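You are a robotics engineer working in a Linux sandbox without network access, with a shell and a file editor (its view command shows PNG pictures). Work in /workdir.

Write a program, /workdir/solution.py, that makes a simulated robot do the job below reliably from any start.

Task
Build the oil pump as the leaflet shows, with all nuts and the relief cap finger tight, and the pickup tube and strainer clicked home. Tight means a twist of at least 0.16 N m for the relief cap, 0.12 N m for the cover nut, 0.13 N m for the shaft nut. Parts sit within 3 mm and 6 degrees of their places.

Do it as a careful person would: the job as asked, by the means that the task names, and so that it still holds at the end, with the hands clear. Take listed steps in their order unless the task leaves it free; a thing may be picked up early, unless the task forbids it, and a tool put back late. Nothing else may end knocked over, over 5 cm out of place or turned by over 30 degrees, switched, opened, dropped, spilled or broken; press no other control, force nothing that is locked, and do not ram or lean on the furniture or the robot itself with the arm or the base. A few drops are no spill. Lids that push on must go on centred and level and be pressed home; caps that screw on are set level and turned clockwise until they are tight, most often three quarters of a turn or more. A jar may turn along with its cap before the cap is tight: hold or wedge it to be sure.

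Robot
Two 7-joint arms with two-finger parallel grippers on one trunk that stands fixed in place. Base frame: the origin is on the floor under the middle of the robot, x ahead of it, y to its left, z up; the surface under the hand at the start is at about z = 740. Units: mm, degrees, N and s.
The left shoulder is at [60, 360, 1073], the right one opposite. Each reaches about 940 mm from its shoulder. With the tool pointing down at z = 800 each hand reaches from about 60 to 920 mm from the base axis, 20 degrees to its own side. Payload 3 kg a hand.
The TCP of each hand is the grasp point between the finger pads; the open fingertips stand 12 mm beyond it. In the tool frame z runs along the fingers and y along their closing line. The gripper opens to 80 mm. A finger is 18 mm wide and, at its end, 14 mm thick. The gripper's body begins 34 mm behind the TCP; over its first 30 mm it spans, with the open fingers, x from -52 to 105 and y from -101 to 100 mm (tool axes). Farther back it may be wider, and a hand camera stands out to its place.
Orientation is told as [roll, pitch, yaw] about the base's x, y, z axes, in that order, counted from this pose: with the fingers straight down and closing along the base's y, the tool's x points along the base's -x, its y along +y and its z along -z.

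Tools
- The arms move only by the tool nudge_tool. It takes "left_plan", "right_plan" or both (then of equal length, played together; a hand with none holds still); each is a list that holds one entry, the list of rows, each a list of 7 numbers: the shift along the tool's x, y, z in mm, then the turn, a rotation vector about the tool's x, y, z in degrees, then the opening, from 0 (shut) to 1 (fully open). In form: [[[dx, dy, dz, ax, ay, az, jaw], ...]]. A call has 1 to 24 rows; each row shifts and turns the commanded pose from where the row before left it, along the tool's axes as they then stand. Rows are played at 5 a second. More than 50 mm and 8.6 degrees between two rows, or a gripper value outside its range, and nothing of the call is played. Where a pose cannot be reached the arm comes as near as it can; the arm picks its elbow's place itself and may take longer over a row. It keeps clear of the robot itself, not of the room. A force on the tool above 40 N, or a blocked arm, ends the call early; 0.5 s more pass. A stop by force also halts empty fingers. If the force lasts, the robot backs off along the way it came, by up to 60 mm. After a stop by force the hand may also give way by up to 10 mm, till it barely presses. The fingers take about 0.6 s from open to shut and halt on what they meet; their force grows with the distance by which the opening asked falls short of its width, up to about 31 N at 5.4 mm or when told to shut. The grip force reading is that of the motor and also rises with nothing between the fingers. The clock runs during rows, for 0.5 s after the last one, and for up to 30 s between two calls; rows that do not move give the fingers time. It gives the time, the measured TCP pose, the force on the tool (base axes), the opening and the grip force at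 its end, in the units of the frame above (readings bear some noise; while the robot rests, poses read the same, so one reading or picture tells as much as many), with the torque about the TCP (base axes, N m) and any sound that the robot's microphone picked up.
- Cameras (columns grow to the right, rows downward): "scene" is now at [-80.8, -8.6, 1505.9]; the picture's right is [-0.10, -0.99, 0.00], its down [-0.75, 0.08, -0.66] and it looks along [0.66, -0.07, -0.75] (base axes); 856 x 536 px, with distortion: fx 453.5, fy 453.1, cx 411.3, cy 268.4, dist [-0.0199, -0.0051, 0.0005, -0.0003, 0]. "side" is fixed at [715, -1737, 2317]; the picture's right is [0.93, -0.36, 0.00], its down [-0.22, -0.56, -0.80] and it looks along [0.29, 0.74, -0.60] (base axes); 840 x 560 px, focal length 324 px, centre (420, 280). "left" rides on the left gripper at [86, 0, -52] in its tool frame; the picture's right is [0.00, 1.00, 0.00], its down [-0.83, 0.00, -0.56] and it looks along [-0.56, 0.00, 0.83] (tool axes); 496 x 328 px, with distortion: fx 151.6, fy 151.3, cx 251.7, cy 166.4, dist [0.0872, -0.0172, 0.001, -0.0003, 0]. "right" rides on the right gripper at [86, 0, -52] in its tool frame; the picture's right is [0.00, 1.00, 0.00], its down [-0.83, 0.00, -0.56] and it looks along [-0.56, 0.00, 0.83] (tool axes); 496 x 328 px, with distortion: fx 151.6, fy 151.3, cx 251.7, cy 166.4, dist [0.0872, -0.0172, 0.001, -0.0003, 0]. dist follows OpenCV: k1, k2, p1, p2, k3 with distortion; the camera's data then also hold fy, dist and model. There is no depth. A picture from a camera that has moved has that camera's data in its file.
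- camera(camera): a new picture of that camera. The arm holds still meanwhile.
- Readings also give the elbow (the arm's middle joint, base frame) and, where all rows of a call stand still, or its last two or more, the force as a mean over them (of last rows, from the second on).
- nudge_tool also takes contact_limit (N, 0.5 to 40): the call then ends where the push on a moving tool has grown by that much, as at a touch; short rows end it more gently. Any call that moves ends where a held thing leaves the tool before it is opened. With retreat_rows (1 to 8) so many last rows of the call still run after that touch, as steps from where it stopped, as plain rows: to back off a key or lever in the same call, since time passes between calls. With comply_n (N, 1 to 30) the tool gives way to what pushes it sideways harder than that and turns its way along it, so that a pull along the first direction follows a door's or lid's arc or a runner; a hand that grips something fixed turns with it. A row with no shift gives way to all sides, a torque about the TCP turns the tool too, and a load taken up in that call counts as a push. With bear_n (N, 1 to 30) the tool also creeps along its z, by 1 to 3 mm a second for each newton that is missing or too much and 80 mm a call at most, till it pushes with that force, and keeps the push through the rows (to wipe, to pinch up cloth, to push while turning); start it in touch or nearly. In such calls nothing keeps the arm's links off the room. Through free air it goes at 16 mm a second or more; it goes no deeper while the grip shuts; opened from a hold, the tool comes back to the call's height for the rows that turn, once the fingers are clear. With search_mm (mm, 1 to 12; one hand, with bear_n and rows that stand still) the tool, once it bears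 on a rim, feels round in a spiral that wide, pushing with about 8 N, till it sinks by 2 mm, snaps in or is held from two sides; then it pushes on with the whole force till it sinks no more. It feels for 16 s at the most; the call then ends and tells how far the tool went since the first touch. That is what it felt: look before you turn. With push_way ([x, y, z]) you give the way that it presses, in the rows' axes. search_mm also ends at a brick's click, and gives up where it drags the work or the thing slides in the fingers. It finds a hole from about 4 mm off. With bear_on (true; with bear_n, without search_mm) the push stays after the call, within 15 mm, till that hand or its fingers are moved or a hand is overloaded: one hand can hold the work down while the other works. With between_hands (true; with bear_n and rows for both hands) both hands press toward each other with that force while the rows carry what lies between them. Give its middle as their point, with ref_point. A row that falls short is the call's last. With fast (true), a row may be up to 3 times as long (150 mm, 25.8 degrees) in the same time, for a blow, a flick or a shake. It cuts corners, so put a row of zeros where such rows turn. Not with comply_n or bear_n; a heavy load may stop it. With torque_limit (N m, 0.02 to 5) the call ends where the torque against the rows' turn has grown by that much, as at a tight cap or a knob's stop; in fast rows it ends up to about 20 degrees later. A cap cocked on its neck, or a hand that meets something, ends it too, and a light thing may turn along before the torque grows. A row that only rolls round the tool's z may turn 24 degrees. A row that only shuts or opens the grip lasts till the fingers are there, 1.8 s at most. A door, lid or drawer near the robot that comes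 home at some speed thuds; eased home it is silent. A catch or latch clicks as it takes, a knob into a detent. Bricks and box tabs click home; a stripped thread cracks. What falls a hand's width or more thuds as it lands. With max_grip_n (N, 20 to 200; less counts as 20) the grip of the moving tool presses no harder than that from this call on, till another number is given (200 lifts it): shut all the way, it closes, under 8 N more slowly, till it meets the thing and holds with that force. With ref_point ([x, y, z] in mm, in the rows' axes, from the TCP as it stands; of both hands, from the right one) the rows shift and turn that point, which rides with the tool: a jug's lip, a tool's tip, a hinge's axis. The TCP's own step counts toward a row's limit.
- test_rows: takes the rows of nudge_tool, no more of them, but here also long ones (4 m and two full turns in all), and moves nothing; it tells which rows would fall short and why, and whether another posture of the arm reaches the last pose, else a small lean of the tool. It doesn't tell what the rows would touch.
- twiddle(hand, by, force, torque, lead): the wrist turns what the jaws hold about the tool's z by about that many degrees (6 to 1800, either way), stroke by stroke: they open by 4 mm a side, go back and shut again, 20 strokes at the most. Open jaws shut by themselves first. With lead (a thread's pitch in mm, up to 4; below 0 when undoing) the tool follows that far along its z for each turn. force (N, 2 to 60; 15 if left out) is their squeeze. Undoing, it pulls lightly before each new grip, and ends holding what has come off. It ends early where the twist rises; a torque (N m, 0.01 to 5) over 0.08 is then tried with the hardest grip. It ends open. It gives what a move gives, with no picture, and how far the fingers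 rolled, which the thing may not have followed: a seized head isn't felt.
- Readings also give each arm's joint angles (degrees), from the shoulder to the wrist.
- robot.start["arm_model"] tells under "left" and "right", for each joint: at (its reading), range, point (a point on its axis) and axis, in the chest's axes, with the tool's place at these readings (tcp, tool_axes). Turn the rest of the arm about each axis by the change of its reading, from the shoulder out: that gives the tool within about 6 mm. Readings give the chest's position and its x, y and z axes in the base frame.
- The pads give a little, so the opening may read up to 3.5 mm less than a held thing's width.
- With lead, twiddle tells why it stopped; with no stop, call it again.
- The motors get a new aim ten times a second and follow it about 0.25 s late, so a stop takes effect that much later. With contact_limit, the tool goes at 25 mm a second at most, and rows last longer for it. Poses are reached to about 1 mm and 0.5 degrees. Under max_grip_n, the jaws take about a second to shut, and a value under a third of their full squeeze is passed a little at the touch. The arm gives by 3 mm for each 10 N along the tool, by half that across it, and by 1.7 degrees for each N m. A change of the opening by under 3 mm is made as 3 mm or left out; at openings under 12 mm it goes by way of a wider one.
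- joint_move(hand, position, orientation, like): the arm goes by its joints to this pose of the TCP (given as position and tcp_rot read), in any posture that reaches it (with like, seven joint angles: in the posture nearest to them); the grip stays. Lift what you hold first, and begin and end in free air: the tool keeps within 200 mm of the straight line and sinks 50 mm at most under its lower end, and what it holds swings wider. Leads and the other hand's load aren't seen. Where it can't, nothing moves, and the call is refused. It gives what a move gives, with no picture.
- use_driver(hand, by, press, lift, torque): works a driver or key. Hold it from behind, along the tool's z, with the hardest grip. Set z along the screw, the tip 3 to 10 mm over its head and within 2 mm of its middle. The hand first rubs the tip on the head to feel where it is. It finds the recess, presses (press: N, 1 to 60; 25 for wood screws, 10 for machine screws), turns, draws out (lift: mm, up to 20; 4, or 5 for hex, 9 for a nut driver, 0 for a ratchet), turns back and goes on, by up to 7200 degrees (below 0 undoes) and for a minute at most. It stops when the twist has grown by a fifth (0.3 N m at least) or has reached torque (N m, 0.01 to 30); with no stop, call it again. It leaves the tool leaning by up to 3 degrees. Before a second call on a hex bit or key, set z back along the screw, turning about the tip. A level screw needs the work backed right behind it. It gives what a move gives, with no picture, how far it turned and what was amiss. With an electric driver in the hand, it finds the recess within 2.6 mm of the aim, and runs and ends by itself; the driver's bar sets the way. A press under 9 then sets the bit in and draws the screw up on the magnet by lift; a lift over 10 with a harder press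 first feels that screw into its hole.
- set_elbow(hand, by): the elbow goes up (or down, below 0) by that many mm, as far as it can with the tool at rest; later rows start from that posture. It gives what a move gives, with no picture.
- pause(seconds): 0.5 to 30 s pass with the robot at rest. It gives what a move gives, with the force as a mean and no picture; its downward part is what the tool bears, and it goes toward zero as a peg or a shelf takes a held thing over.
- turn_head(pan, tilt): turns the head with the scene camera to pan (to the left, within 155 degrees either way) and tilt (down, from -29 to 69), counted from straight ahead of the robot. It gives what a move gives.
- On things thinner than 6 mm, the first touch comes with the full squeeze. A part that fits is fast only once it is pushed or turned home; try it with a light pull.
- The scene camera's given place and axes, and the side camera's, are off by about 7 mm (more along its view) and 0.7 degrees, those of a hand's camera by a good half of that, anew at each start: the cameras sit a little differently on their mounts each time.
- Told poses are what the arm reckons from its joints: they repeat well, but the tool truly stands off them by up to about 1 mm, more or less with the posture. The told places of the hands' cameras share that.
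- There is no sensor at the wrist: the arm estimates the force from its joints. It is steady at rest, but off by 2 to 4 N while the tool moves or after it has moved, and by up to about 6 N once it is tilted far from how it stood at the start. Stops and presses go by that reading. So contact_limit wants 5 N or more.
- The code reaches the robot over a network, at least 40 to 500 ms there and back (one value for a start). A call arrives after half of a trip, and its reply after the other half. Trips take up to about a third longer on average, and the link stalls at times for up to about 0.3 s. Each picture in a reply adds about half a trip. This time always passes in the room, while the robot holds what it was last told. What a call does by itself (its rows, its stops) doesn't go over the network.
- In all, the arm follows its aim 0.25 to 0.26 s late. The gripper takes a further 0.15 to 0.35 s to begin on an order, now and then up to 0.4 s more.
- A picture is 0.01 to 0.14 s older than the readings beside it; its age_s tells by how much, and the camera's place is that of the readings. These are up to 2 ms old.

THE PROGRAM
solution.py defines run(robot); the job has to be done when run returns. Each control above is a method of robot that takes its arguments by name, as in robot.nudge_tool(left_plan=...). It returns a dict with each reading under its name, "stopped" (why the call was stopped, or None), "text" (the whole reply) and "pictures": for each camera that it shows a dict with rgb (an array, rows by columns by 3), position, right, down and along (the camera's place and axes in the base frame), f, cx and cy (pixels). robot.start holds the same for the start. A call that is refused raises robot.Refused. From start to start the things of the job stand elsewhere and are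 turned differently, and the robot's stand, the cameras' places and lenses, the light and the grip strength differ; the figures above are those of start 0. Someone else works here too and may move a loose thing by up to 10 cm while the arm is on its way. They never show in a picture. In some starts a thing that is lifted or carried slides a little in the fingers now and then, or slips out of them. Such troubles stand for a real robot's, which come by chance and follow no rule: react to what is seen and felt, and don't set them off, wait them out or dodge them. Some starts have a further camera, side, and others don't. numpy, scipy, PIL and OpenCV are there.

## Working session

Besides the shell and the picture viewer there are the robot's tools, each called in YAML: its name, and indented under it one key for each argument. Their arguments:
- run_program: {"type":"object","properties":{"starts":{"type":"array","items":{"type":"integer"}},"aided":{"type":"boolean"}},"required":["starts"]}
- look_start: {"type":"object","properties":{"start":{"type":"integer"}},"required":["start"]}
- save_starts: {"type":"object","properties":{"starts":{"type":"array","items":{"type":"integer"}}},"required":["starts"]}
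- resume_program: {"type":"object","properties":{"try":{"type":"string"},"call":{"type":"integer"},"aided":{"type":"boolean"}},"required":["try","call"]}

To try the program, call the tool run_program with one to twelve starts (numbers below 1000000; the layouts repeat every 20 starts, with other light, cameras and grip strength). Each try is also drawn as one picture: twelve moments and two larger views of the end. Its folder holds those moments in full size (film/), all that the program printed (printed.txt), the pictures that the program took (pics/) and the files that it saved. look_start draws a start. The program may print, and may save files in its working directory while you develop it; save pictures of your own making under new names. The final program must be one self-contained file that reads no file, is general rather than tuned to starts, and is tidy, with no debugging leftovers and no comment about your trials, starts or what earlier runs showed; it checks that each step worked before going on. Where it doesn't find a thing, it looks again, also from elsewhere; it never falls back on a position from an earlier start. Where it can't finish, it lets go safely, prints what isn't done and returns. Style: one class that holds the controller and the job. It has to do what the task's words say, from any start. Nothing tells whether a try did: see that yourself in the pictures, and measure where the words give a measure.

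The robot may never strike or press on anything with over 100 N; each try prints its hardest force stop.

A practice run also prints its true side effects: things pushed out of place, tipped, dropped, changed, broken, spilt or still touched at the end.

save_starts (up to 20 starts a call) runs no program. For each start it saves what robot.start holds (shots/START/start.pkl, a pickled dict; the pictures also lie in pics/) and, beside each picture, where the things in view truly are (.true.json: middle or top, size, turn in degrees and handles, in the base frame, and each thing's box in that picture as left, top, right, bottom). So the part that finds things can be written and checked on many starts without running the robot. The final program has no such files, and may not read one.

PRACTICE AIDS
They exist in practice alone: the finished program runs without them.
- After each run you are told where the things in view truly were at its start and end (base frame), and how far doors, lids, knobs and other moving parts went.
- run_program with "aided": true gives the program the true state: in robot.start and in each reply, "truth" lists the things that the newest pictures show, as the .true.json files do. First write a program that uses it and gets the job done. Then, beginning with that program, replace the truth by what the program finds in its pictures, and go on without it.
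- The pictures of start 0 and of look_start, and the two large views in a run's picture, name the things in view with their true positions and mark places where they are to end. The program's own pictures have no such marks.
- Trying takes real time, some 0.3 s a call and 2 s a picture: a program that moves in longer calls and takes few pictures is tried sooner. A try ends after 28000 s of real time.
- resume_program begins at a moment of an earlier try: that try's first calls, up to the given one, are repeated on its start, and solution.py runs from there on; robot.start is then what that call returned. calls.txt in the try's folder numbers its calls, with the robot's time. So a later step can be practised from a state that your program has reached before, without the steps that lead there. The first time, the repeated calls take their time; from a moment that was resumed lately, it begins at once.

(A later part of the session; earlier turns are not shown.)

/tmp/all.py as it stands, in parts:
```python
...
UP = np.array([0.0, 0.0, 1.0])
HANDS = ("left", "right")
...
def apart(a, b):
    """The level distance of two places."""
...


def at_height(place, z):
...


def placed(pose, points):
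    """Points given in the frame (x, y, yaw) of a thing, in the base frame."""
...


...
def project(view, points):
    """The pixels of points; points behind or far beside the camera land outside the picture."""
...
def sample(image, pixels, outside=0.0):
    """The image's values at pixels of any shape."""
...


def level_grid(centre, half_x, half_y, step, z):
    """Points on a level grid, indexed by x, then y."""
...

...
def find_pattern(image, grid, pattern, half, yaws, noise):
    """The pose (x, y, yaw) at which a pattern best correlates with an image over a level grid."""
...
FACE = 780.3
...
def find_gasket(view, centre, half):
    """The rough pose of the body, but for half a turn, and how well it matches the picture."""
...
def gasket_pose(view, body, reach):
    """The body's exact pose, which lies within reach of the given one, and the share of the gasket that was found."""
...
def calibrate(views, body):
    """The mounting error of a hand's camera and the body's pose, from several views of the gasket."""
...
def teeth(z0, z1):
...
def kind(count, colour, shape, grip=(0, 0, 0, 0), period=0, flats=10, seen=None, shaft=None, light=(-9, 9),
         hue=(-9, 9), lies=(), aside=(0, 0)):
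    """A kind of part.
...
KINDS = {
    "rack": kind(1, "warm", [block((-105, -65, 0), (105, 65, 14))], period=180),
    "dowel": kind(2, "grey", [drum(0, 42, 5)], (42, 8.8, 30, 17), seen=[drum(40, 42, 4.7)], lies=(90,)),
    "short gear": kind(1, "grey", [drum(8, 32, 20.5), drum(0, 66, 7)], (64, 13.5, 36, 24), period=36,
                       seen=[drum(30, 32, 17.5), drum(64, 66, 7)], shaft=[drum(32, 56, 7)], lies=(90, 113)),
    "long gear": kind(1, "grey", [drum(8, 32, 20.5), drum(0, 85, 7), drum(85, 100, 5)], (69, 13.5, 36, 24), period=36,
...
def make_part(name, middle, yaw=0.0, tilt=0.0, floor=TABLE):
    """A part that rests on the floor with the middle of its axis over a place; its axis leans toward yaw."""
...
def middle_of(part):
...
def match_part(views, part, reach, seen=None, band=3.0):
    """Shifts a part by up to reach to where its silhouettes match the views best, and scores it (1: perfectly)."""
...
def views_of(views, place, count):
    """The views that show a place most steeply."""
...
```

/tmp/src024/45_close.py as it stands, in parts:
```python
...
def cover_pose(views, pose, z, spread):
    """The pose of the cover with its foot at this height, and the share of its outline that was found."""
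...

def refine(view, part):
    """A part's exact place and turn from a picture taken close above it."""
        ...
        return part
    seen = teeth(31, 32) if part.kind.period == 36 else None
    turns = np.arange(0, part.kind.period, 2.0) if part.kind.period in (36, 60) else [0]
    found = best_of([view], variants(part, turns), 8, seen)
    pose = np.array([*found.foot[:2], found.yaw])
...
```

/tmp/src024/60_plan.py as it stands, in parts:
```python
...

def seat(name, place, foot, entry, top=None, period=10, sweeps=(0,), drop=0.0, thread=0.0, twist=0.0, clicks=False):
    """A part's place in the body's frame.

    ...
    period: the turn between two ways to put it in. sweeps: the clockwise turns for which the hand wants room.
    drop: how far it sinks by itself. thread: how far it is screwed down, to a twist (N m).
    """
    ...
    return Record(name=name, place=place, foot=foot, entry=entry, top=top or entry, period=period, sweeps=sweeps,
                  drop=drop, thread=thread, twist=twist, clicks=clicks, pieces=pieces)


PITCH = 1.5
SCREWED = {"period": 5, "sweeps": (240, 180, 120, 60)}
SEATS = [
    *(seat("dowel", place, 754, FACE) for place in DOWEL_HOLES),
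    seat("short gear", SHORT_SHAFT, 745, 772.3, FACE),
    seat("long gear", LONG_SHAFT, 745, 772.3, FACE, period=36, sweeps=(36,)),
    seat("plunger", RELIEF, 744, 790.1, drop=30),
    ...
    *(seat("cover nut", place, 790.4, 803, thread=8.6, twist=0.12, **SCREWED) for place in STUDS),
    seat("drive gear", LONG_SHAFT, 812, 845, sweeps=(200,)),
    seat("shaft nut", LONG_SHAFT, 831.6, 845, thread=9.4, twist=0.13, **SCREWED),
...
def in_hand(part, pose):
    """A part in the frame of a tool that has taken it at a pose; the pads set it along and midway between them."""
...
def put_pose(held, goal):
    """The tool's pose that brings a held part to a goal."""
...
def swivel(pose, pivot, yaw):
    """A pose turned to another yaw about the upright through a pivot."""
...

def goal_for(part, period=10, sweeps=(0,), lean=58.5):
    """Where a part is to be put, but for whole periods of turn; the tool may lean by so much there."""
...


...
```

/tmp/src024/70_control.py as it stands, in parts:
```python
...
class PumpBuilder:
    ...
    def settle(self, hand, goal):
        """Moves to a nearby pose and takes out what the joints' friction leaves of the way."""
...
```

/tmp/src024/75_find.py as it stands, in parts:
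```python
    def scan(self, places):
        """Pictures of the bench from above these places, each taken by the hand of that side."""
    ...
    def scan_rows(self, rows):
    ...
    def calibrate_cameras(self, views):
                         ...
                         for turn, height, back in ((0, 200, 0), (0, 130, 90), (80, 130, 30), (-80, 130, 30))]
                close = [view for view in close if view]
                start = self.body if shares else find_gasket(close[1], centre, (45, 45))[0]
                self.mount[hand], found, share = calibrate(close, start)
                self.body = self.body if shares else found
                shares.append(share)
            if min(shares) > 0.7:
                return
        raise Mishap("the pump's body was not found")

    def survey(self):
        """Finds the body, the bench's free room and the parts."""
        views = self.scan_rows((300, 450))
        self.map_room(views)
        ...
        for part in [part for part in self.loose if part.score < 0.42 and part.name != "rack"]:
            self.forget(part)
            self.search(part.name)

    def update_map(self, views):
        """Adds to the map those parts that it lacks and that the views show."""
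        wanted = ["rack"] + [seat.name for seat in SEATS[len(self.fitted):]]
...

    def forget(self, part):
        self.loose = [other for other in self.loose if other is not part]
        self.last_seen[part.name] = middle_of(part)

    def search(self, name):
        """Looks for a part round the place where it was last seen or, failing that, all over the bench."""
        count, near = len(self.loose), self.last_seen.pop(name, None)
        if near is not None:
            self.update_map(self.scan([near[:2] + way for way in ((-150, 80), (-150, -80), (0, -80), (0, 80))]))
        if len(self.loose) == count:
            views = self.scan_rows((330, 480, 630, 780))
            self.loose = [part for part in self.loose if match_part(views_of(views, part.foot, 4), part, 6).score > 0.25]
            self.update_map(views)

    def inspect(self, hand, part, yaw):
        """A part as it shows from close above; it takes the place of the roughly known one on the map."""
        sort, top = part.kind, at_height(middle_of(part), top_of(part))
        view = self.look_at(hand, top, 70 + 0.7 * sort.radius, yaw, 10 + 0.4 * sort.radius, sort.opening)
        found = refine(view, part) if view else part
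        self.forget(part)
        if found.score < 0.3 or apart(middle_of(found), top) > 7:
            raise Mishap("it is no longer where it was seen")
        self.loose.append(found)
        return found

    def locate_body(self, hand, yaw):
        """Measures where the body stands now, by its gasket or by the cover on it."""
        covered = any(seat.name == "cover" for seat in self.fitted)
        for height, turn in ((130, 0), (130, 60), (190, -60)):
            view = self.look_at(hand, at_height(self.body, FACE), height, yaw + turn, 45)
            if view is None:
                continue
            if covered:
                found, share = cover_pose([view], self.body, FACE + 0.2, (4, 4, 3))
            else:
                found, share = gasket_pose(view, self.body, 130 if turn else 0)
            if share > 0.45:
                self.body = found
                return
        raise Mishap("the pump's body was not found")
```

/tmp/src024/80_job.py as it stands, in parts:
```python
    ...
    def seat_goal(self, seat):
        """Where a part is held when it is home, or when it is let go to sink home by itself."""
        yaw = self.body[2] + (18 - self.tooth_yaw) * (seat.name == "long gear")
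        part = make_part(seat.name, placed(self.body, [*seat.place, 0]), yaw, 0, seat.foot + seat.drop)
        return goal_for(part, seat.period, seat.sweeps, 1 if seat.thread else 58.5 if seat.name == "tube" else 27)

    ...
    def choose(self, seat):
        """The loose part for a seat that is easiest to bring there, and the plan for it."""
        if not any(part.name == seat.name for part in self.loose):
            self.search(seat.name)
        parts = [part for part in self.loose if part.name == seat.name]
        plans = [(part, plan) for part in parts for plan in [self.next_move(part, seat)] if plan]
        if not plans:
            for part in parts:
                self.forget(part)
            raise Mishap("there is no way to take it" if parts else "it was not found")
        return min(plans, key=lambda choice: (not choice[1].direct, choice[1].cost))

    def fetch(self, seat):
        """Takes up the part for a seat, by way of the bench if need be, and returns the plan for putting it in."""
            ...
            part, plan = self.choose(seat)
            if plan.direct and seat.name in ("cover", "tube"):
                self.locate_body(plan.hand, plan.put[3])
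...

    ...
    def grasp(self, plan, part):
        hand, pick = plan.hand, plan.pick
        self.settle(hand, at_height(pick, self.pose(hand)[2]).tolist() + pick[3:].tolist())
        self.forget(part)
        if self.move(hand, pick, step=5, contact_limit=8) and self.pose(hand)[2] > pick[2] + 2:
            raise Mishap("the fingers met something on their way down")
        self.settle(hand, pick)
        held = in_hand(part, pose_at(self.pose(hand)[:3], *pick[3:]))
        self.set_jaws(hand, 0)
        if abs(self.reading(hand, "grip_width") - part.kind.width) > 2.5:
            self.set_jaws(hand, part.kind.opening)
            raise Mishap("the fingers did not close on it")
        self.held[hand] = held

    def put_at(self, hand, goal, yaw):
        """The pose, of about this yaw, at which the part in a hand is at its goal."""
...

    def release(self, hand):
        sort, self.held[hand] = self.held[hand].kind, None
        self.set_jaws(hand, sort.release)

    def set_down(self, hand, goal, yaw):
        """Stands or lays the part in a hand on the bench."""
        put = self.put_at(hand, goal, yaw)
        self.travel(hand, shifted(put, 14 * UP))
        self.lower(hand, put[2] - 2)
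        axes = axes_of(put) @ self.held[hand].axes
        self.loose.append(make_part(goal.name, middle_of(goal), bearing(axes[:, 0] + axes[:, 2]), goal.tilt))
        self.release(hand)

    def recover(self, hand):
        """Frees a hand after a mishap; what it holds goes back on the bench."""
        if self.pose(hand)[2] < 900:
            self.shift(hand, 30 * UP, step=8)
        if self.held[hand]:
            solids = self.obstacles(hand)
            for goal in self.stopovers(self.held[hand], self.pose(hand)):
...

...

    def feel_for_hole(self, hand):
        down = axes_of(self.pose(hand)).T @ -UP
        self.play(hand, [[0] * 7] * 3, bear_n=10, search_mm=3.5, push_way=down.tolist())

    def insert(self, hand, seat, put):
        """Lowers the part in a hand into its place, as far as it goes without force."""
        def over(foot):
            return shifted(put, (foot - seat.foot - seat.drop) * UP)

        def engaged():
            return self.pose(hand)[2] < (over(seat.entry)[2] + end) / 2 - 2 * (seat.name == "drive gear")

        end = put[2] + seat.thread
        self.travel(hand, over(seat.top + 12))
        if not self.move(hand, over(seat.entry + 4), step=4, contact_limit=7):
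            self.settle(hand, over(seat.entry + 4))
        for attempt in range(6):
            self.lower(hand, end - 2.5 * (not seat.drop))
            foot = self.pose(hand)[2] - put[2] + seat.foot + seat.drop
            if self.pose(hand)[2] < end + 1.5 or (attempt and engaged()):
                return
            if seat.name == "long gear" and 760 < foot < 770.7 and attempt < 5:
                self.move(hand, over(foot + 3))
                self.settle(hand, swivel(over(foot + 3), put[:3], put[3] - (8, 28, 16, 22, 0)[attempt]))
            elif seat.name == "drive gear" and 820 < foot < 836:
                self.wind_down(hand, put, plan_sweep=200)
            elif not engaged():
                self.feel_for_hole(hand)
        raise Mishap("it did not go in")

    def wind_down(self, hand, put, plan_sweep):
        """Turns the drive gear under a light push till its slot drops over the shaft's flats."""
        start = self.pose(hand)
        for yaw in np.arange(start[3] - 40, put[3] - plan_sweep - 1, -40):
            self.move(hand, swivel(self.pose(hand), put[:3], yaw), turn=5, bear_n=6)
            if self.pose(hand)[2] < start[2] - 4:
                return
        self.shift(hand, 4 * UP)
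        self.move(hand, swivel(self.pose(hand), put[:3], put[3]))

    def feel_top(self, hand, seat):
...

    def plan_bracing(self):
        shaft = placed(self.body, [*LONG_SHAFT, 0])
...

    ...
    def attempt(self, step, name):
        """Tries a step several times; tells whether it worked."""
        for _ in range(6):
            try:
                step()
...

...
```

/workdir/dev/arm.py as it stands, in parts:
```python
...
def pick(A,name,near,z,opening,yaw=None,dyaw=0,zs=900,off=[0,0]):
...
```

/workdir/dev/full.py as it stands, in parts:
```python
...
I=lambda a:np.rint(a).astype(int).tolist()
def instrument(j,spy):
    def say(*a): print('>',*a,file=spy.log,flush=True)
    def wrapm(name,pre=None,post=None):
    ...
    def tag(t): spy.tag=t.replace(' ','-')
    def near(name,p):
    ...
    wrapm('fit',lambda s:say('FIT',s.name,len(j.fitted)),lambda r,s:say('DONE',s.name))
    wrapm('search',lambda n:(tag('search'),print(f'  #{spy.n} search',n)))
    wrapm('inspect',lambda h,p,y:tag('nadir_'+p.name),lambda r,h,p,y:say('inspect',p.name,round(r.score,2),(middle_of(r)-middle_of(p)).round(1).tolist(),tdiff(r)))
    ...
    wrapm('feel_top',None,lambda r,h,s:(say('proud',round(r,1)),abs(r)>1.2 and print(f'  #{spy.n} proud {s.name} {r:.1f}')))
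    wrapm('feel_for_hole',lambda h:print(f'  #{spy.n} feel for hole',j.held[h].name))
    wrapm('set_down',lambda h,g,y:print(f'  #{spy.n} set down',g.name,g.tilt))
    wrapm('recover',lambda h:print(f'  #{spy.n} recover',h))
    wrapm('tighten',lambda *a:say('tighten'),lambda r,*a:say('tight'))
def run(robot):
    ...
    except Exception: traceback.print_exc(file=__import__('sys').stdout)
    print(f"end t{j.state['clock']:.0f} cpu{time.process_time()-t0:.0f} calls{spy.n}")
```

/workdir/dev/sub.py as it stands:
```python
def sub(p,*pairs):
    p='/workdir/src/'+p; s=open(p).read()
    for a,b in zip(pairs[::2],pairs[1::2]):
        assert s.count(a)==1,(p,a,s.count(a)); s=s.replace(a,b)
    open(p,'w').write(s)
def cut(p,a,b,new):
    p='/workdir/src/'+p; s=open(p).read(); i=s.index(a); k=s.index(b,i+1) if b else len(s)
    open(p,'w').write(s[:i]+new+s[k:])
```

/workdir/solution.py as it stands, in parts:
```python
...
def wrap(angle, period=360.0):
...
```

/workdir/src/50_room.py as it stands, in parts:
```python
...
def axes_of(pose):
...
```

View /workdir/v/a.png

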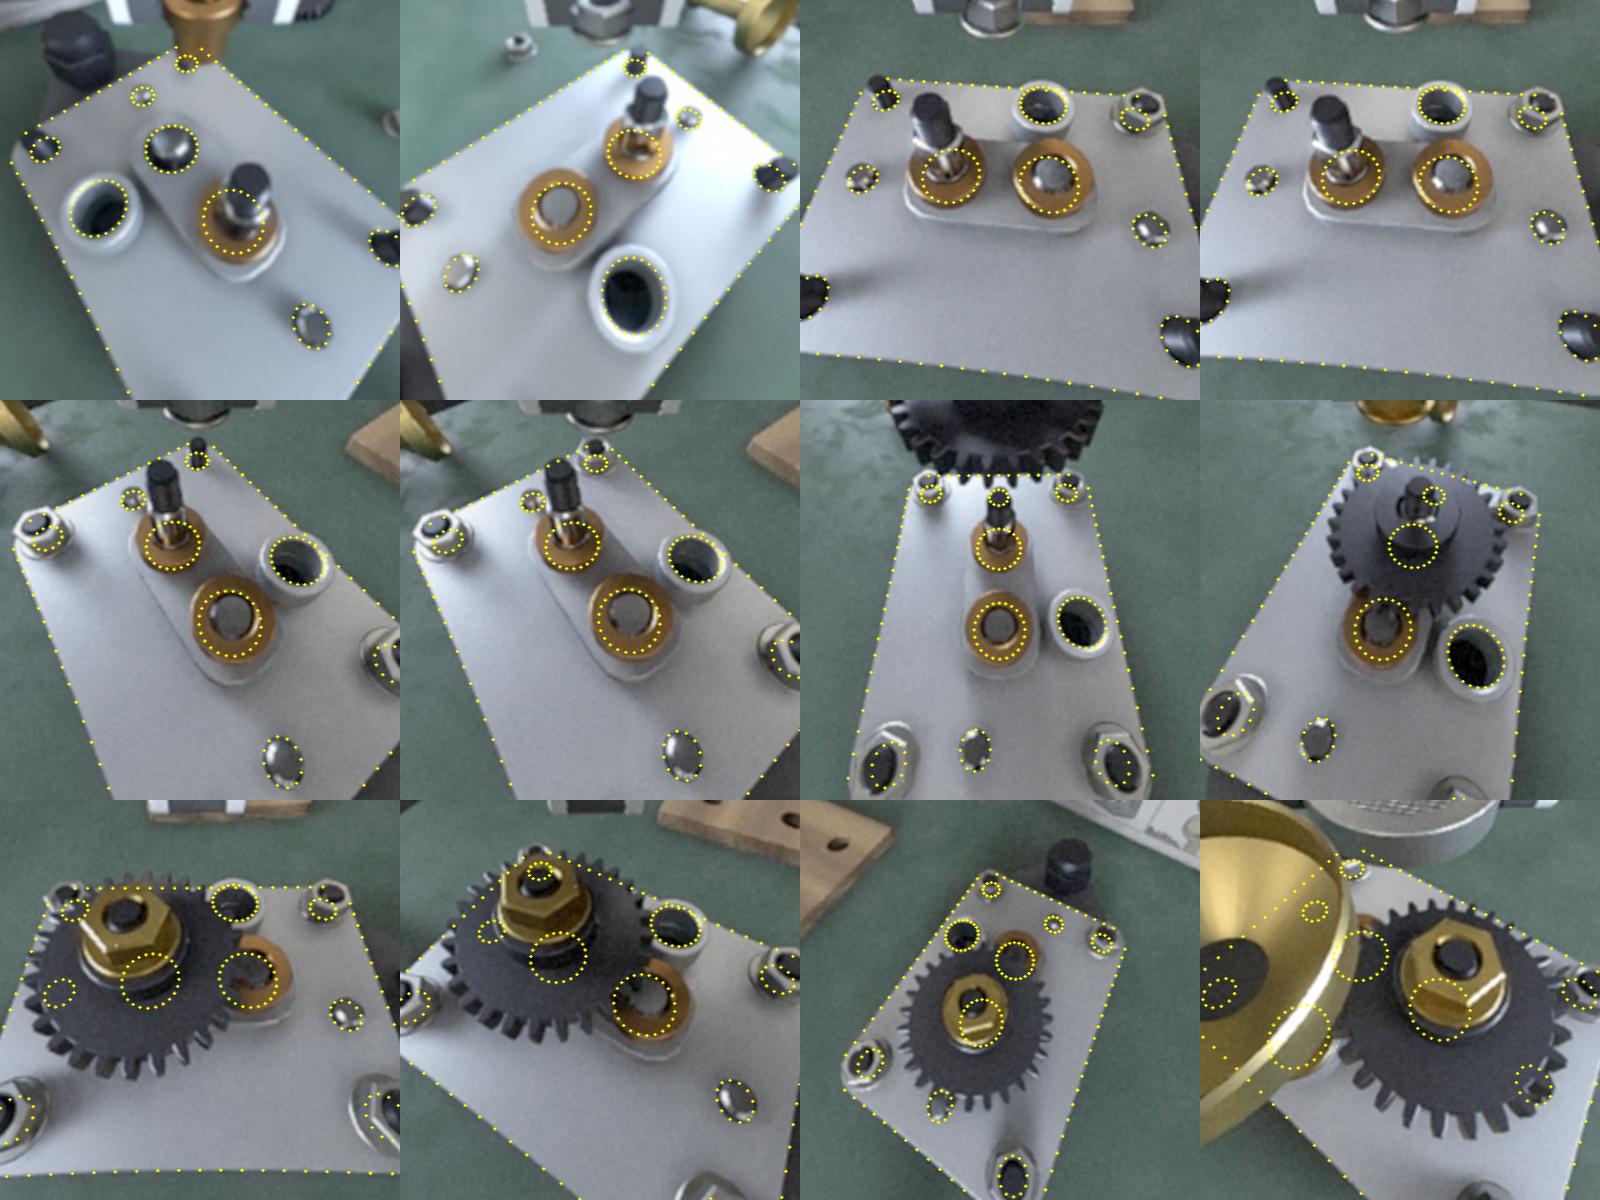

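```bash
cd /workdir; cat > /tmp/e2.py <<'E'
exec(open('/workdir/dev/sub.py').read())
sub('75_find.py','''                close = [view for view in close if view]
                start = self.body if shares else find_gasket(close[1], centre, (45, 45))[0]
                self.mount[hand], found, share = calibrate(close, start)
                self.body = self.body if shares else found
                shares.append(share)
            if min(shares) > 0.7:
                return
''','''                close = [view for view in close if view]
                if not close:
                    break
                start = max((find_gasket(view, centre, (140, 140)) for view in close), key=lambda guess: guess[1])[0]
                self.mount[hand], found, share = calibrate(close, self.body if shares else start)
                if share < 0.6:
                    break
                self.body = self.body if shares else found
                shares.append(share)
            if len(shares) == len(HANDS):
                return
''',
'''            self.forget(part)
            self.search(part.name)
''','''            self.lose(part)
            self.search()
''')
cut('75_find.py','    def forget','    def inspect','''    def forget(self, part):
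        self.loose = [other for other in self.loose if other is not part]

    def lose(self, part):
        self.forget(part)
        self.lost_at = middle_of(part)

    def search(self):
        """Looks for what the map lacks, round the place where a part was lost or, failing that, all over the bench."""
        count, near, self.lost_at = len(self.loose), self.lost_at, None
        if near is not None:
            self.update_map(self.scan([near[:2] + way for way in ((-150, 80), (-150, -80), (0, -80), (0, 80))]))
        if len(self.loose) == count:
            views = self.scan_rows((330, 480, 630, 780))
            self.loose = [part for part in self.loose if match_part(views_of(views, part.foot, 4), part, 6).score > 0.25]
            self.update_map(views)

''')
sub('75_find.py','''        self.forget(part)
        if found.score < 0.3 or apart(middle_of(found), top) > 7:
            raise Mishap("it is no longer where it was seen")
        self.loose.append(found)
''','''        if found.score < 0.3 or apart(middle_of(found), top) > 7:
            self.lose(part)
            raise Mishap("it is no longer where it was seen")
        self.forget(part)
        self.loose.append(found)
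''')
cut('75_find.py','    def locate_body',None,'''    def locate_body(self, hand, yaw):
        """Measures where the body stands now, by its gasket or by the cover on it."""
        names = [seat.name for seat in self.fitted]
        for height, turn, reach in ((130, 0, 0), (130, 60, 0), (200, -60, 130), (200, 0, 130)):
            view = self.look_at(hand, at_height(self.body, FACE), height + 70 * ("tube" in names), yaw + turn, 45)
            if view is None:
                continue
            if "cover" in names:
                found, share = covered_pose(view, self.body, reach, self.fitted[names.index("cover") + 1:])
            else:
                found, share = gasket_pose(view, self.body, reach)
            if share > 0.5:
                self.body = found
                return
        raise Mishap("the pump's body was not found")

''')
sub('45_close.py','''def refine(view, part):''','''def covered_pose(view, body, reach, seats):
    """As gasket_pose, for a body that bears the cover and, on that, the parts of these seats."""
    if reach:
        grid = level_grid(body, reach + 90, reach + 90, 3.0, FACE + 10)
        rough = find_pattern(sample(view.maps["grey"], project(view, grid)), grid,
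                             lambda points: 1.0 * (np.abs(points[..., :2]) < (70, 52)).all(-1), (85, 67),
                             body[2] + np.arange(-45, 46, 3), 0.1)
        body = rough[0]
    hide(view, [placed(body, piece) for seat in seats for piece in seat.pieces])
    return cover_pose([view], body, FACE + 0.2, (4, 4, 3))


def refine(view, part):''',
'''    seen = teeth(31, 32) if part.kind.period == 36 else None
    turns = np.arange(0, part.kind.period, 2.0) if part.kind.period in (36, 60) else [0]
''','''    seen = teeth(31, 32) if part.kind.period == 36 else None
    turns = np.arange(0, part.kind.period, 3.0 if seen else 2.0) if part.kind.period in (36, 60) else [0]
''')
sub('60_plan.py','''sweeps=(0,), drop=0.0, thread=0.0, twist=0.0, clicks=False):''','''sweeps=(0,), keyed=0.0, drop=0.0, thread=0.0, twist=0.0,
         clicks=False):''',
'''    drop: how far it sinks by itself. thread''','''    keyed: the height of its foot at which it goes further only if it is turned the right way.
    drop: how far it sinks by itself. thread''',
'''                  drop=drop, thread''','''                  keyed=keyed, drop=drop, thread''',
'''FACE, period=36, sweeps=(36,)),''','''FACE, sweeps=(50,), keyed=769),''',
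'''845, sweeps=(200,)),''','''845, sweeps=(200,), keyed=830),''')
s=open('/workdir/src/80_job.py').read()
sub('80_job.py','''        yaw = self.body[2] + (18 - self.tooth_yaw) * (seat.name == "long gear")
        part = make_part(seat.name, placed(self.body, [*seat.place, 0]), yaw, 0, seat.foot + seat.drop)
''','''        part = make_part(seat.name, placed(self.body, [*seat.place, 0]), self.body[2], 0, seat.foot + seat.drop)
''','''        if not any(part.name == seat.name for part in self.loose):
            self.search(seat.name)
''','''        if self.lost_at is not None or not any(part.name == seat.name for part in self.loose):
            self.search()
''','''            for part in parts:
                self.forget(part)
''','''            for part in parts:
                self.lose(part)
''','''            if plan.direct and seat.name in ("cover", "tube"):''','''            if plan.direct and seat.name in BULKY:''',
'''        self.settle(hand, at_height(pick, self.pose(hand)[2]).tolist() + pick[3:].tolist())
        self.forget(part)
        if self.move(hand, pick, step=5, contact_limit=8) and self.pose(hand)[2] > pick[2] + 2:
            raise Mishap("the fingers met something on their way down")
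        self.settle(hand, pick)
        held = in_hand(part, pose_at(self.pose(hand)[:3], *pick[3:]))
        self.set_jaws(hand, 0)
        if abs(self.reading(hand, "grip_width") - part.kind.width) > 2.5:
            self.set_jaws(hand, part.kind.opening)
            raise Mishap("the fingers did not close on it")
        self.held[hand] = held
''','''        if self.move(hand, pick, step=5, contact_limit=8) and self.pose(hand)[2] > pick[2] + 2:
            self.lose(part)
            raise Mishap("the fingers met something on their way down")
        self.set_jaws(hand, 0)
        if abs(self.reading(hand, "grip_width") - part.kind.width) > 2.5:
            self.set_jaws(hand, part.kind.opening)
            self.lose(part)
            raise Mishap("the fingers did not close on it")
        self.forget(part)
        self.held[hand] = in_hand(part, pose_at(self.pose(hand)[:3], *pick[3:]))
''','''        self.lower(hand, put[2] - 2)
''','''        self.lower(hand, put[2] - 4)
''','''        if self.pose(hand)[2] < 900:
            self.shift(hand, 30 * UP, step=8)
''','''        if not self.held[hand] and self.opening[hand] == 0 and self.reading(hand, "grip_width") > 5:
            self.set_jaws(hand, min(self.reading(hand, "grip_width") + 11, 80))
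        if self.pose(hand)[2] < 900:
            self.shift(hand, 30 * UP, step=8)
''')
sub('60_plan.py','''PITCH = 1.5
''','''PITCH = 1.5
BULKY = ("cover", "tube", "strainer")  # in the hand, these hide the pump from its camera
''')
cut('80_job.py','    def feel_for_hole','    def plan_bracing','''    def feel_for_hole(self, hand):
        """Lets the part in a hand feel round for its hole; tells whether it sank or is held from two sides."""
        start = self.pose(hand)
        self.play(hand, [(self.aim[hand], 0)] * 3, bear_n=10, search_mm=3.5, push_way=(-axes_of(start)[2]).tolist())
        self.aim[hand] = self.pose(hand)
        return self.pose(hand)[2] < start[2] - 1.5 or apart(self.pose(hand), start) < 1.2

    def wind_down(self, hand, put, sweep):
        """Turns a gear to and fro under a light push till it sinks into mesh, or over the flats of its shaft."""
        touch, pivot = self.aim[hand], self.aim[hand][:3] + axes_of(self.aim[hand]) @ self.held[hand].foot
        steps = np.linspace(0, sweep, sweep // 25 + 1)
        for turn in steps[1:] if put[3] - touch[3] < sweep / 2 else steps[-2::-1]:
            self.move(hand, shifted(swivel(touch, pivot, put[3] - turn), -2.5 * UP), turn=4)
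            if self.pose(hand)[2] < touch[2] - 1.7:
                break
        self.aim[hand], pressed = self.aim[hand], self.pose(hand)
        self.move(hand, lifted(self.aim[hand], pressed[2] + 2))

    def insert(self, hand, seat, put, sweep):
        """Lowers the part in a hand into its place, as far as it goes without force."""
        def over(foot):
            return shifted(put, (foot - seat.foot - seat.drop) * UP)

        end, in_hole = put[2] + seat.thread, False
        self.travel(hand, over(seat.top + 12))
        self.move(hand, over(seat.entry + 4), step=4, contact_limit=7)
        for attempt in range(6):
            self.lower(hand, end - 2.5 * (not seat.drop))
            left = self.pose(hand)[2] - end
            if left < 1.5 or (in_hole and left < 7):
                return
            if seat.keyed and attempt % 3 < 2 and left < seat.keyed - seat.foot + 6:
                self.wind_down(hand, put, sweep)
            else:
                in_hole = self.feel_for_hole(hand)
        raise Mishap("it did not go in")

    def feel_top(self, hand, seat):
        """Sets the fingertips on a part that the hand has let go, and returns how far above its seat it stands."""
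        sort, start = KINDS[seat.name], self.aim[hand]
        place = placed(self.body, [*np.add(seat.place, sort.hold[:2]), seat.foot + sort.height + 12.3])
        opening, solids = (sort.width - 8) * (sort.width > 20), self.obstacles(hand)
        points = gripper_points(opening)
        poses = [pose_at(place, start[3] + turn, pitch) for pitch in (0, start[4]) for turn in (0, 30, -30, 60, -60)]
        touch = min(poses, key=lambda pose: strain(hand, pose) + crowding(points, pose, solids)
                    + np.abs(pose - start)[3] / 20 + abs(pose[4]) / 4)
        touch[2] += 9 * np.sin(np.radians(abs(touch[4])))
        above = shifted(touch, 12 * UP)
        self.play(hand, [(lifted(start, above[2]), self.opening[hand]), (above, self.opening[hand])])
        self.set_jaws(hand, opening)
        self.lower(hand, touch[2] - 5)
        return self.pose(hand)[2] - touch[2]

    def press_home(self, hand, most):
        """Pushes down, by no more than most, till something clicks or the push is a firm one, and eases off."""
        start = self.pose(hand)[2]
        for _ in range(int(most / 2) + 6):
            if ("snap" in self.sounds or self.pose(hand)[2] < start - most or self.shift(hand, -2 * UP)
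                    or self.reading(hand, "contact_force")[2] > 31):
                break
        self.move(hand, lifted(self.aim[hand], self.pose(hand)[2]))

    def push_home(self, hand, seat):
        """Lets go of a part in its place and makes sure that it is home."""
        if seat.clicks:
            self.press_home(hand, 7)
        self.release(hand, seat)
        if seat.drop:
            return
        proud = self.feel_top(hand, seat)
        if proud > 1.5 or (seat.clicks and "snap" not in self.sounds):
            before = self.pose(hand)[2]
            self.press_home(hand, proud + 3)
            proud -= before - self.pose(hand)[2]
        self.begun.proud = proud
        if abs(proud) > 3 or (seat.clicks and "snap" not in self.sounds):
            raise Mishap(f"it stands {proud:.0f} mm off its seat")

    def take_again(self, seat):
        """Grips a part anew that is in its place but not home."""
        hand, sort = self.begun.hand, KINDS[seat.name]
        self.locate_body(hand, self.begun.put[3])
        self.held[hand] = self.begun.held
        put, self.held[hand] = self.put_at(hand, self.seat_goal(seat), self.begun.put[3]), None
        grip = shifted(put, max(self.begun.proud, 0) * UP)
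        self.travel(hand, lifted(put, max(grip[2], seat.foot + sort.height) + 30), sort.release)
        self.move(hand, grip, step=4, contact_limit=7)
        self.set_jaws(hand, 0)
        if self.reading(hand, "grip_width") < sort.width - 3:
            self.begun, self.lost_at = None, put[:3]
            raise Mishap("it is no longer in its place")
        return put

    def fit(self, seat):
        """Brings a part to its seat, or takes it up again where a step went wrong, and makes sure that it is home."""
        if self.begun:
            plan, put = self.begun, self.take_again(seat)
            if not seat.thread:
                self.held[plan.hand], self.begun = plan.held, None
        else:
            plan = self.fetch(seat)
            if seat.name not in BULKY:
                self.locate_body(plan.hand, plan.put[3])
            put = self.put_at(plan.hand, self.seat_goal(seat), plan.put[3])
        hand, fresh = plan.hand, not self.begun
        if fresh:
            self.sounds = ""
            self.insert(hand, seat, put, plan.sweep)
            self.begun = Record(hand=hand, put=put, sweep=plan.sweep, held=self.held[hand], proud=0.0)
        if seat.thread:
            self.screw(hand, seat, put, plan.sweep, fresh)
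        else:
            self.push_home(hand, seat)
        self.begun = None

    # ----------------------------------------------------------------------- screwing

    def run_down(self, hand, seat, put, sweep, next_yaw):
        """Starts a nut on its thread and spins it to a little short of its seat, with its flats set for the next yaw.

        The strokes give way to the side force, so that the hand finds the thread's axis, which is returned.
        """
        def turned_on(pose, angle):
            return shifted(yawed(pose, -angle), -PITCH * angle / 360 * UP)

        total, jaw = (seat.thread / PITCH - 0.15) * 360, KINDS[seat.name].release
        total -= (total - put[3] + next_yaw) % 60
        axis = self.pose(hand)[:3] + axes_of(put) @ self.held[hand].foot
        pressed = pose_at(self.aim[hand][:3] - 2 * UP, put[3])
        self.move(hand, pressed, turned_on(pressed, sweep), turn=12)
        self.held[hand] = None
        self.aim[hand], done = self.aim[hand], sweep
        for done in np.arange(sweep, total - 1, sweep):
            axis = axis + 0.07 * np.clip(self.reading(hand, "contact_force"), -10, 10)
            start = pose_at(at_height(axis, put[2] + seat.thread - PITCH * done / 360 + 1), put[3])
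            end = turned_on(start, min(sweep, total - done))
            if self.play(hand, [(self.aim[hand], jaw), (start, jaw), (start, 0), (end, 0)], turn=24, torque_limit=0.4):
                break
            if self.reading(hand, "grip_width") < KINDS[seat.name].width - 3:
                raise Mishap("it has come off its thread")
        self.set_jaws(hand, jaw)
        return axis

    def tighten(self, hand, seat, start, sweep, strokes):
        """Turns a nut in short steps from a start pose on, till it holds its twist with some to spare.

        The twist is the fall of the wrist's moment as the fingers open.
        """
        sort = KINDS[seat.name]
        for _ in range(strokes):
            self.move(hand, start, opening=sort.release, turn=8 if start[4] else 24)
            slack = self.reading(hand, "moment")[2]
            for turn in range(12, sweep + 1, 12):
                shut = [(self.aim[hand], 0)] * (self.opening[hand] > 0)
                self.play(hand, shut + [(yawed(start, -turn), 0)])
                wider = self.reading(hand, "grip_width") - sort.width
                if wider < -3:
                    raise Mishap("it has come off its thread")
                if self.reading(hand, "moment")[2] - slack > seat.twist or wider > 0.4:
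                    self.call("pause", seconds=0.5)
                    loaded = self.reading(hand, "moment")[2]
                    self.set_jaws(hand, sort.release)
                    slack = self.reading(hand, "moment")[2]
                    if loaded - slack > seat.twist * (1.15 if 0.4 < wider < 3 else 1.5):
                        return
            if self.opening[hand] == 0:
                self.set_jaws(hand, sort.release)
        raise Mishap("it did not get tight")

    def screw(self, hand, seat, put, sweep, fresh):
        """Screws a nut tight; a fresh one is still at the top of its thread."""
        way = self.plan_bracing() if seat.name == "shaft nut" else None
        axis = self.run_down(hand, seat, put, sweep, way.start[3] if way else put[3]) if fresh else put[:3]
        self.release(hand, seat)
        if way is None:
            self.tighten(hand, seat, pose_at(at_height(axis, put[2] + 0.3), put[3]), sweep, 3 * 360 // sweep)
            return
        inward = axes_of(way.brace)[:, 2]
        self.travel(way.holder, shifted(way.brace, -40 * inward), 0)
        self.move(way.holder, shifted(way.brace, -8 * inward), step=5, contact_limit=10)
        self.move(way.holder, shifted(way.brace, 6 * inward), step=2, contact_limit=6)
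        touch = self.pose(way.holder)
        self.play(way.holder, [(self.aim[way.holder], 0)] * 3, bear_n=20, bear_on=True)
        try:
            self.follow(way.turner, self.route(way.turner, shifted(way.start, 25 * UP), 33), 33)
            self.tighten(way.turner, seat, way.start, 60, 18)
        finally:
            self.set_jaws(way.turner, 33)
            self.park(way.turner)
            self.follow(way.holder, [shifted(touch, -45 * inward)])

''')
sub('80_job.py','''        self.aim[hand], pressed = self.aim[hand], self.pose(hand)
        self.move(hand, lifted(self.aim[hand], pressed[2] + 2))
''','''        self.move(hand, lifted(self.aim[hand], self.pose(hand)[2] + 2))
''','''        self.aim[hand], done = self.aim[hand], sweep
''','','''    def release(self, hand):
        sort, self.held[hand] = self.held[hand].kind, None
        self.set_jaws(hand, sort.release)
''','''    def release(self, hand, part):
        self.held[hand] = None
        if self.opening[hand] == 0:
            self.set_jaws(hand, KINDS[part.name].release)
''','''goal.tilt))
        self.release(hand)''','''goal.tilt))
        self.release(hand, goal)''','''        self.set_jaws(hand, jaw)
        return axis''','''        return axis''')
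E
python /tmp/e2.py; cat > /tmp/e3.py <<'E'
s=open('/workdir/dev/full.py').read()
s=s.replace("wrapm('search',lambda n:(tag('search'),print(f'  #{spy.n} search',n)))","wrapm('search',lambda:(tag('search'),print(f'  #{spy.n} search',j.lost_at is not None and I(j.lost_at))),lambda r:print('   found',[(p.name,I(middle_of(p)),p.tilt,round(p.score,2)) for p in j.loose[-1:]]))")
s=s.replace("wrapm('feel_for_hole',lambda h:print(f'  #{spy.n} feel for hole',j.held[h].name))","wrapm('feel_for_hole',lambda h:say('feel'),lambda r,h:feels.append(j.held[h].name.split()[-1]+'' if r else j.held[h].name+f'!{spy.n}'))\n    wrapm('wind_down',lambda *a:say('wind'))\n    wrapm('take_again',lambda s:print(f'  #{spy.n} take again',s.name))")
s=s.replace("def instrument(j,spy):","feels=[]\ndef instrument(j,spy):")
s=s.replace("""    print(f"end t""","""    print('feels',' '.join(feels))
    print(f"end t""")
open('/workdir/dev/full.py','w').write(s)
E
python /tmp/e3.py; ./mk.sh dev/hook.py dev/full.py; sed -n '/def wind_down/,/def insert/p' src/80_job.py
```

```text
    def wind_down(self, hand, put, sweep):
        """Turns a gear to and fro under a light push till it sinks into mesh, or over the flats of its shaft."""
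        touch, pivot = self.aim[hand], self.aim[hand][:3] + axes_of(self.aim[hand]) @ self.held[hand].foot
        steps = np.linspace(0, sweep, sweep // 25 + 1)
        for turn in steps[1:] if put[3] - touch[3] < sweep / 2 else steps[-2::-1]:
            self.move(hand, shifted(swivel(touch, pivot, put[3] - turn), -2.5 * UP), turn=4)
            if self.pose(hand)[2] < touch[2] - 1.7:
                break
        self.move(hand, lifted(self.aim[hand], self.pose(hand)[2] + 2))

    def insert(self, hand, seat, put, sweep):
```

```bash
cd /workdir; cat > /tmp/e4.py <<'E'
exec(open('/workdir/dev/sub.py').read())
sub('80_job.py','''-2.5 * UP), turn=4)
            if self.pose(hand)[2] < touch[2] - 1.7:
                break
''','''-3.5 * UP), turn=4)
            if self.pose(hand)[2] < touch[2] - 2.2:
                return
''','''self.aim[hand][:3] - 2 * UP, put[3])''','''self.aim[hand][:3] - 3 * UP, put[3])''',
'''        touch = self.pose(way.holder)
''','','''shifted(touch, -45 * inward)''','''shifted(self.aim[way.holder], -45 * inward)''',
'''        if self.held[hand]:
            solids''','''        if self.held[hand]:
            self.begun, solids''','''            self.begun, solids = self.obstacles(hand)''','''            self.begun, solids = None, self.obstacles(hand)''',
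'for _ in range(6):\n            try:','for _ in range(9):\n            try:')
cut('80_job.py','    def take_again','    # ----------------------------------------------------------------------- screwing','''    def take_again(self, seat):
        """Grips the part anew that was left in its place before it was home; tells whether it is there."""
        plan, sort = self.begun, KINDS[seat.name]
        self.locate_body(plan.hand, plan.put[3])
        plan.put = put_near(plan.held, self.seat_goal(seat), plan.put[3])
        grip = shifted(plan.put, max(plan.proud, 0) * UP)
        self.travel(plan.hand, lifted(grip, max(grip[2], seat.foot + sort.height) + 30), sort.release)
        self.move(plan.hand, grip, step=4, contact_limit=7)
        self.set_jaws(plan.hand, 0)
        if self.reading(plan.hand, "grip_width") < sort.width - 3:
            self.begun, self.lost_at = None, grip[:3] if self.lost_at is None else self.lost_at
            raise Mishap("it is not in its place")
        self.lost_at = None

    def fit(self, seat):
        """Brings a part to its seat, or goes on with one that was left there, and makes sure that it is home."""
        fresh = self.begun is None
        if fresh:
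            plan = self.fetch(seat)
            if seat.name not in BULKY:
                self.locate_body(plan.hand, plan.put[3])
            plan.held, plan.proud, self.sounds = self.held[plan.hand], 0.0, ""
            plan.put = put_near(plan.held, self.seat_goal(seat), plan.put[3])
            self.travel(plan.hand, shifted(plan.put, (seat.top + 12 - seat.foot - seat.drop) * UP))
            self.begun = plan
        else:
            plan = self.begun
            self.take_again(seat)
        if fresh or not seat.thread:
            self.held[plan.hand] = plan.held
            self.insert(plan.hand, seat, plan.put, plan.sweep)
        if seat.thread:
            self.screw(plan.hand, seat, plan.put, plan.sweep, fresh)
        else:
            self.push_home(plan.hand, seat)
        self.begun = None

''')
sub('80_job.py','''        def over(foot):
            return shifted(put, (foot - seat.foot - seat.drop) * UP)

        end, in_hole = put[2] + seat.thread, False
        self.travel(hand, over(seat.top + 12))
        self.move(hand, over(seat.entry + 4), step=4, contact_limit=7)
''','''        end, in_hole = put[2] + seat.thread, False
        self.move(hand, shifted(put, (seat.entry + 4 - seat.foot - seat.drop) * UP), step=4, contact_limit=7)
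''','''        put = self.put_at(hand, goal, yaw)
''','''        put = put_near(self.held[hand], goal, yaw)
''')
cut('80_job.py','    def put_at','    def release','')
sub('60_plan.py','''def goal_for(''','''def put_near(held, goal, yaw):
    """The tool's pose, of about this yaw, that brings a held part to a goal."""
    put = put_pose(held, goal)
    return swivel(put, middle_of(goal), yaw + wrap(put[3] - yaw, goal.period))


def goal_for(''')
sub('80_job.py','''before it was home; tells whether it is there."""''','''before it was home."""''')
s=open('/workdir/dev/full.py').read()
s=s.replace("    wrapm('tighten',lambda *a:say('tighten'),lambda r,*a:say('tight'))","""    def recheck(r,h,seat,start,sweep,n):
        say('tight')
        if seat.name=='shaft nut':
            say('recheck'); j.move(h,start,opening=31); o=[]
            for t in range(8,57,8):
                j.play(h,[(j.aim[h],0),(yawed(start,-t),0)]); j.call('pause',seconds=.5); a=j.reading(h,'moment')[2]; w=j.reading(h,'grip_width'); j.set_jaws(h,31); d=a-j.reading(h,'moment')[2]; o.append(f'{d:.2f}/{w}')
                if d>.2: break
            print('recheck',*o)
    wrapm('tighten',lambda *a:say('tighten'),recheck)""")
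open('/workdir/dev/full.py','w').write(s)
E
python /tmp/e4.py; ./mk.sh dev/hook.py dev/full.py; python -m pyflakes solution.py 2>&1 | head; grep -n "last_seen\|settle\|rows_along\|put_at" solution.py
```

```text
python3.13: No module named pyflakes
```

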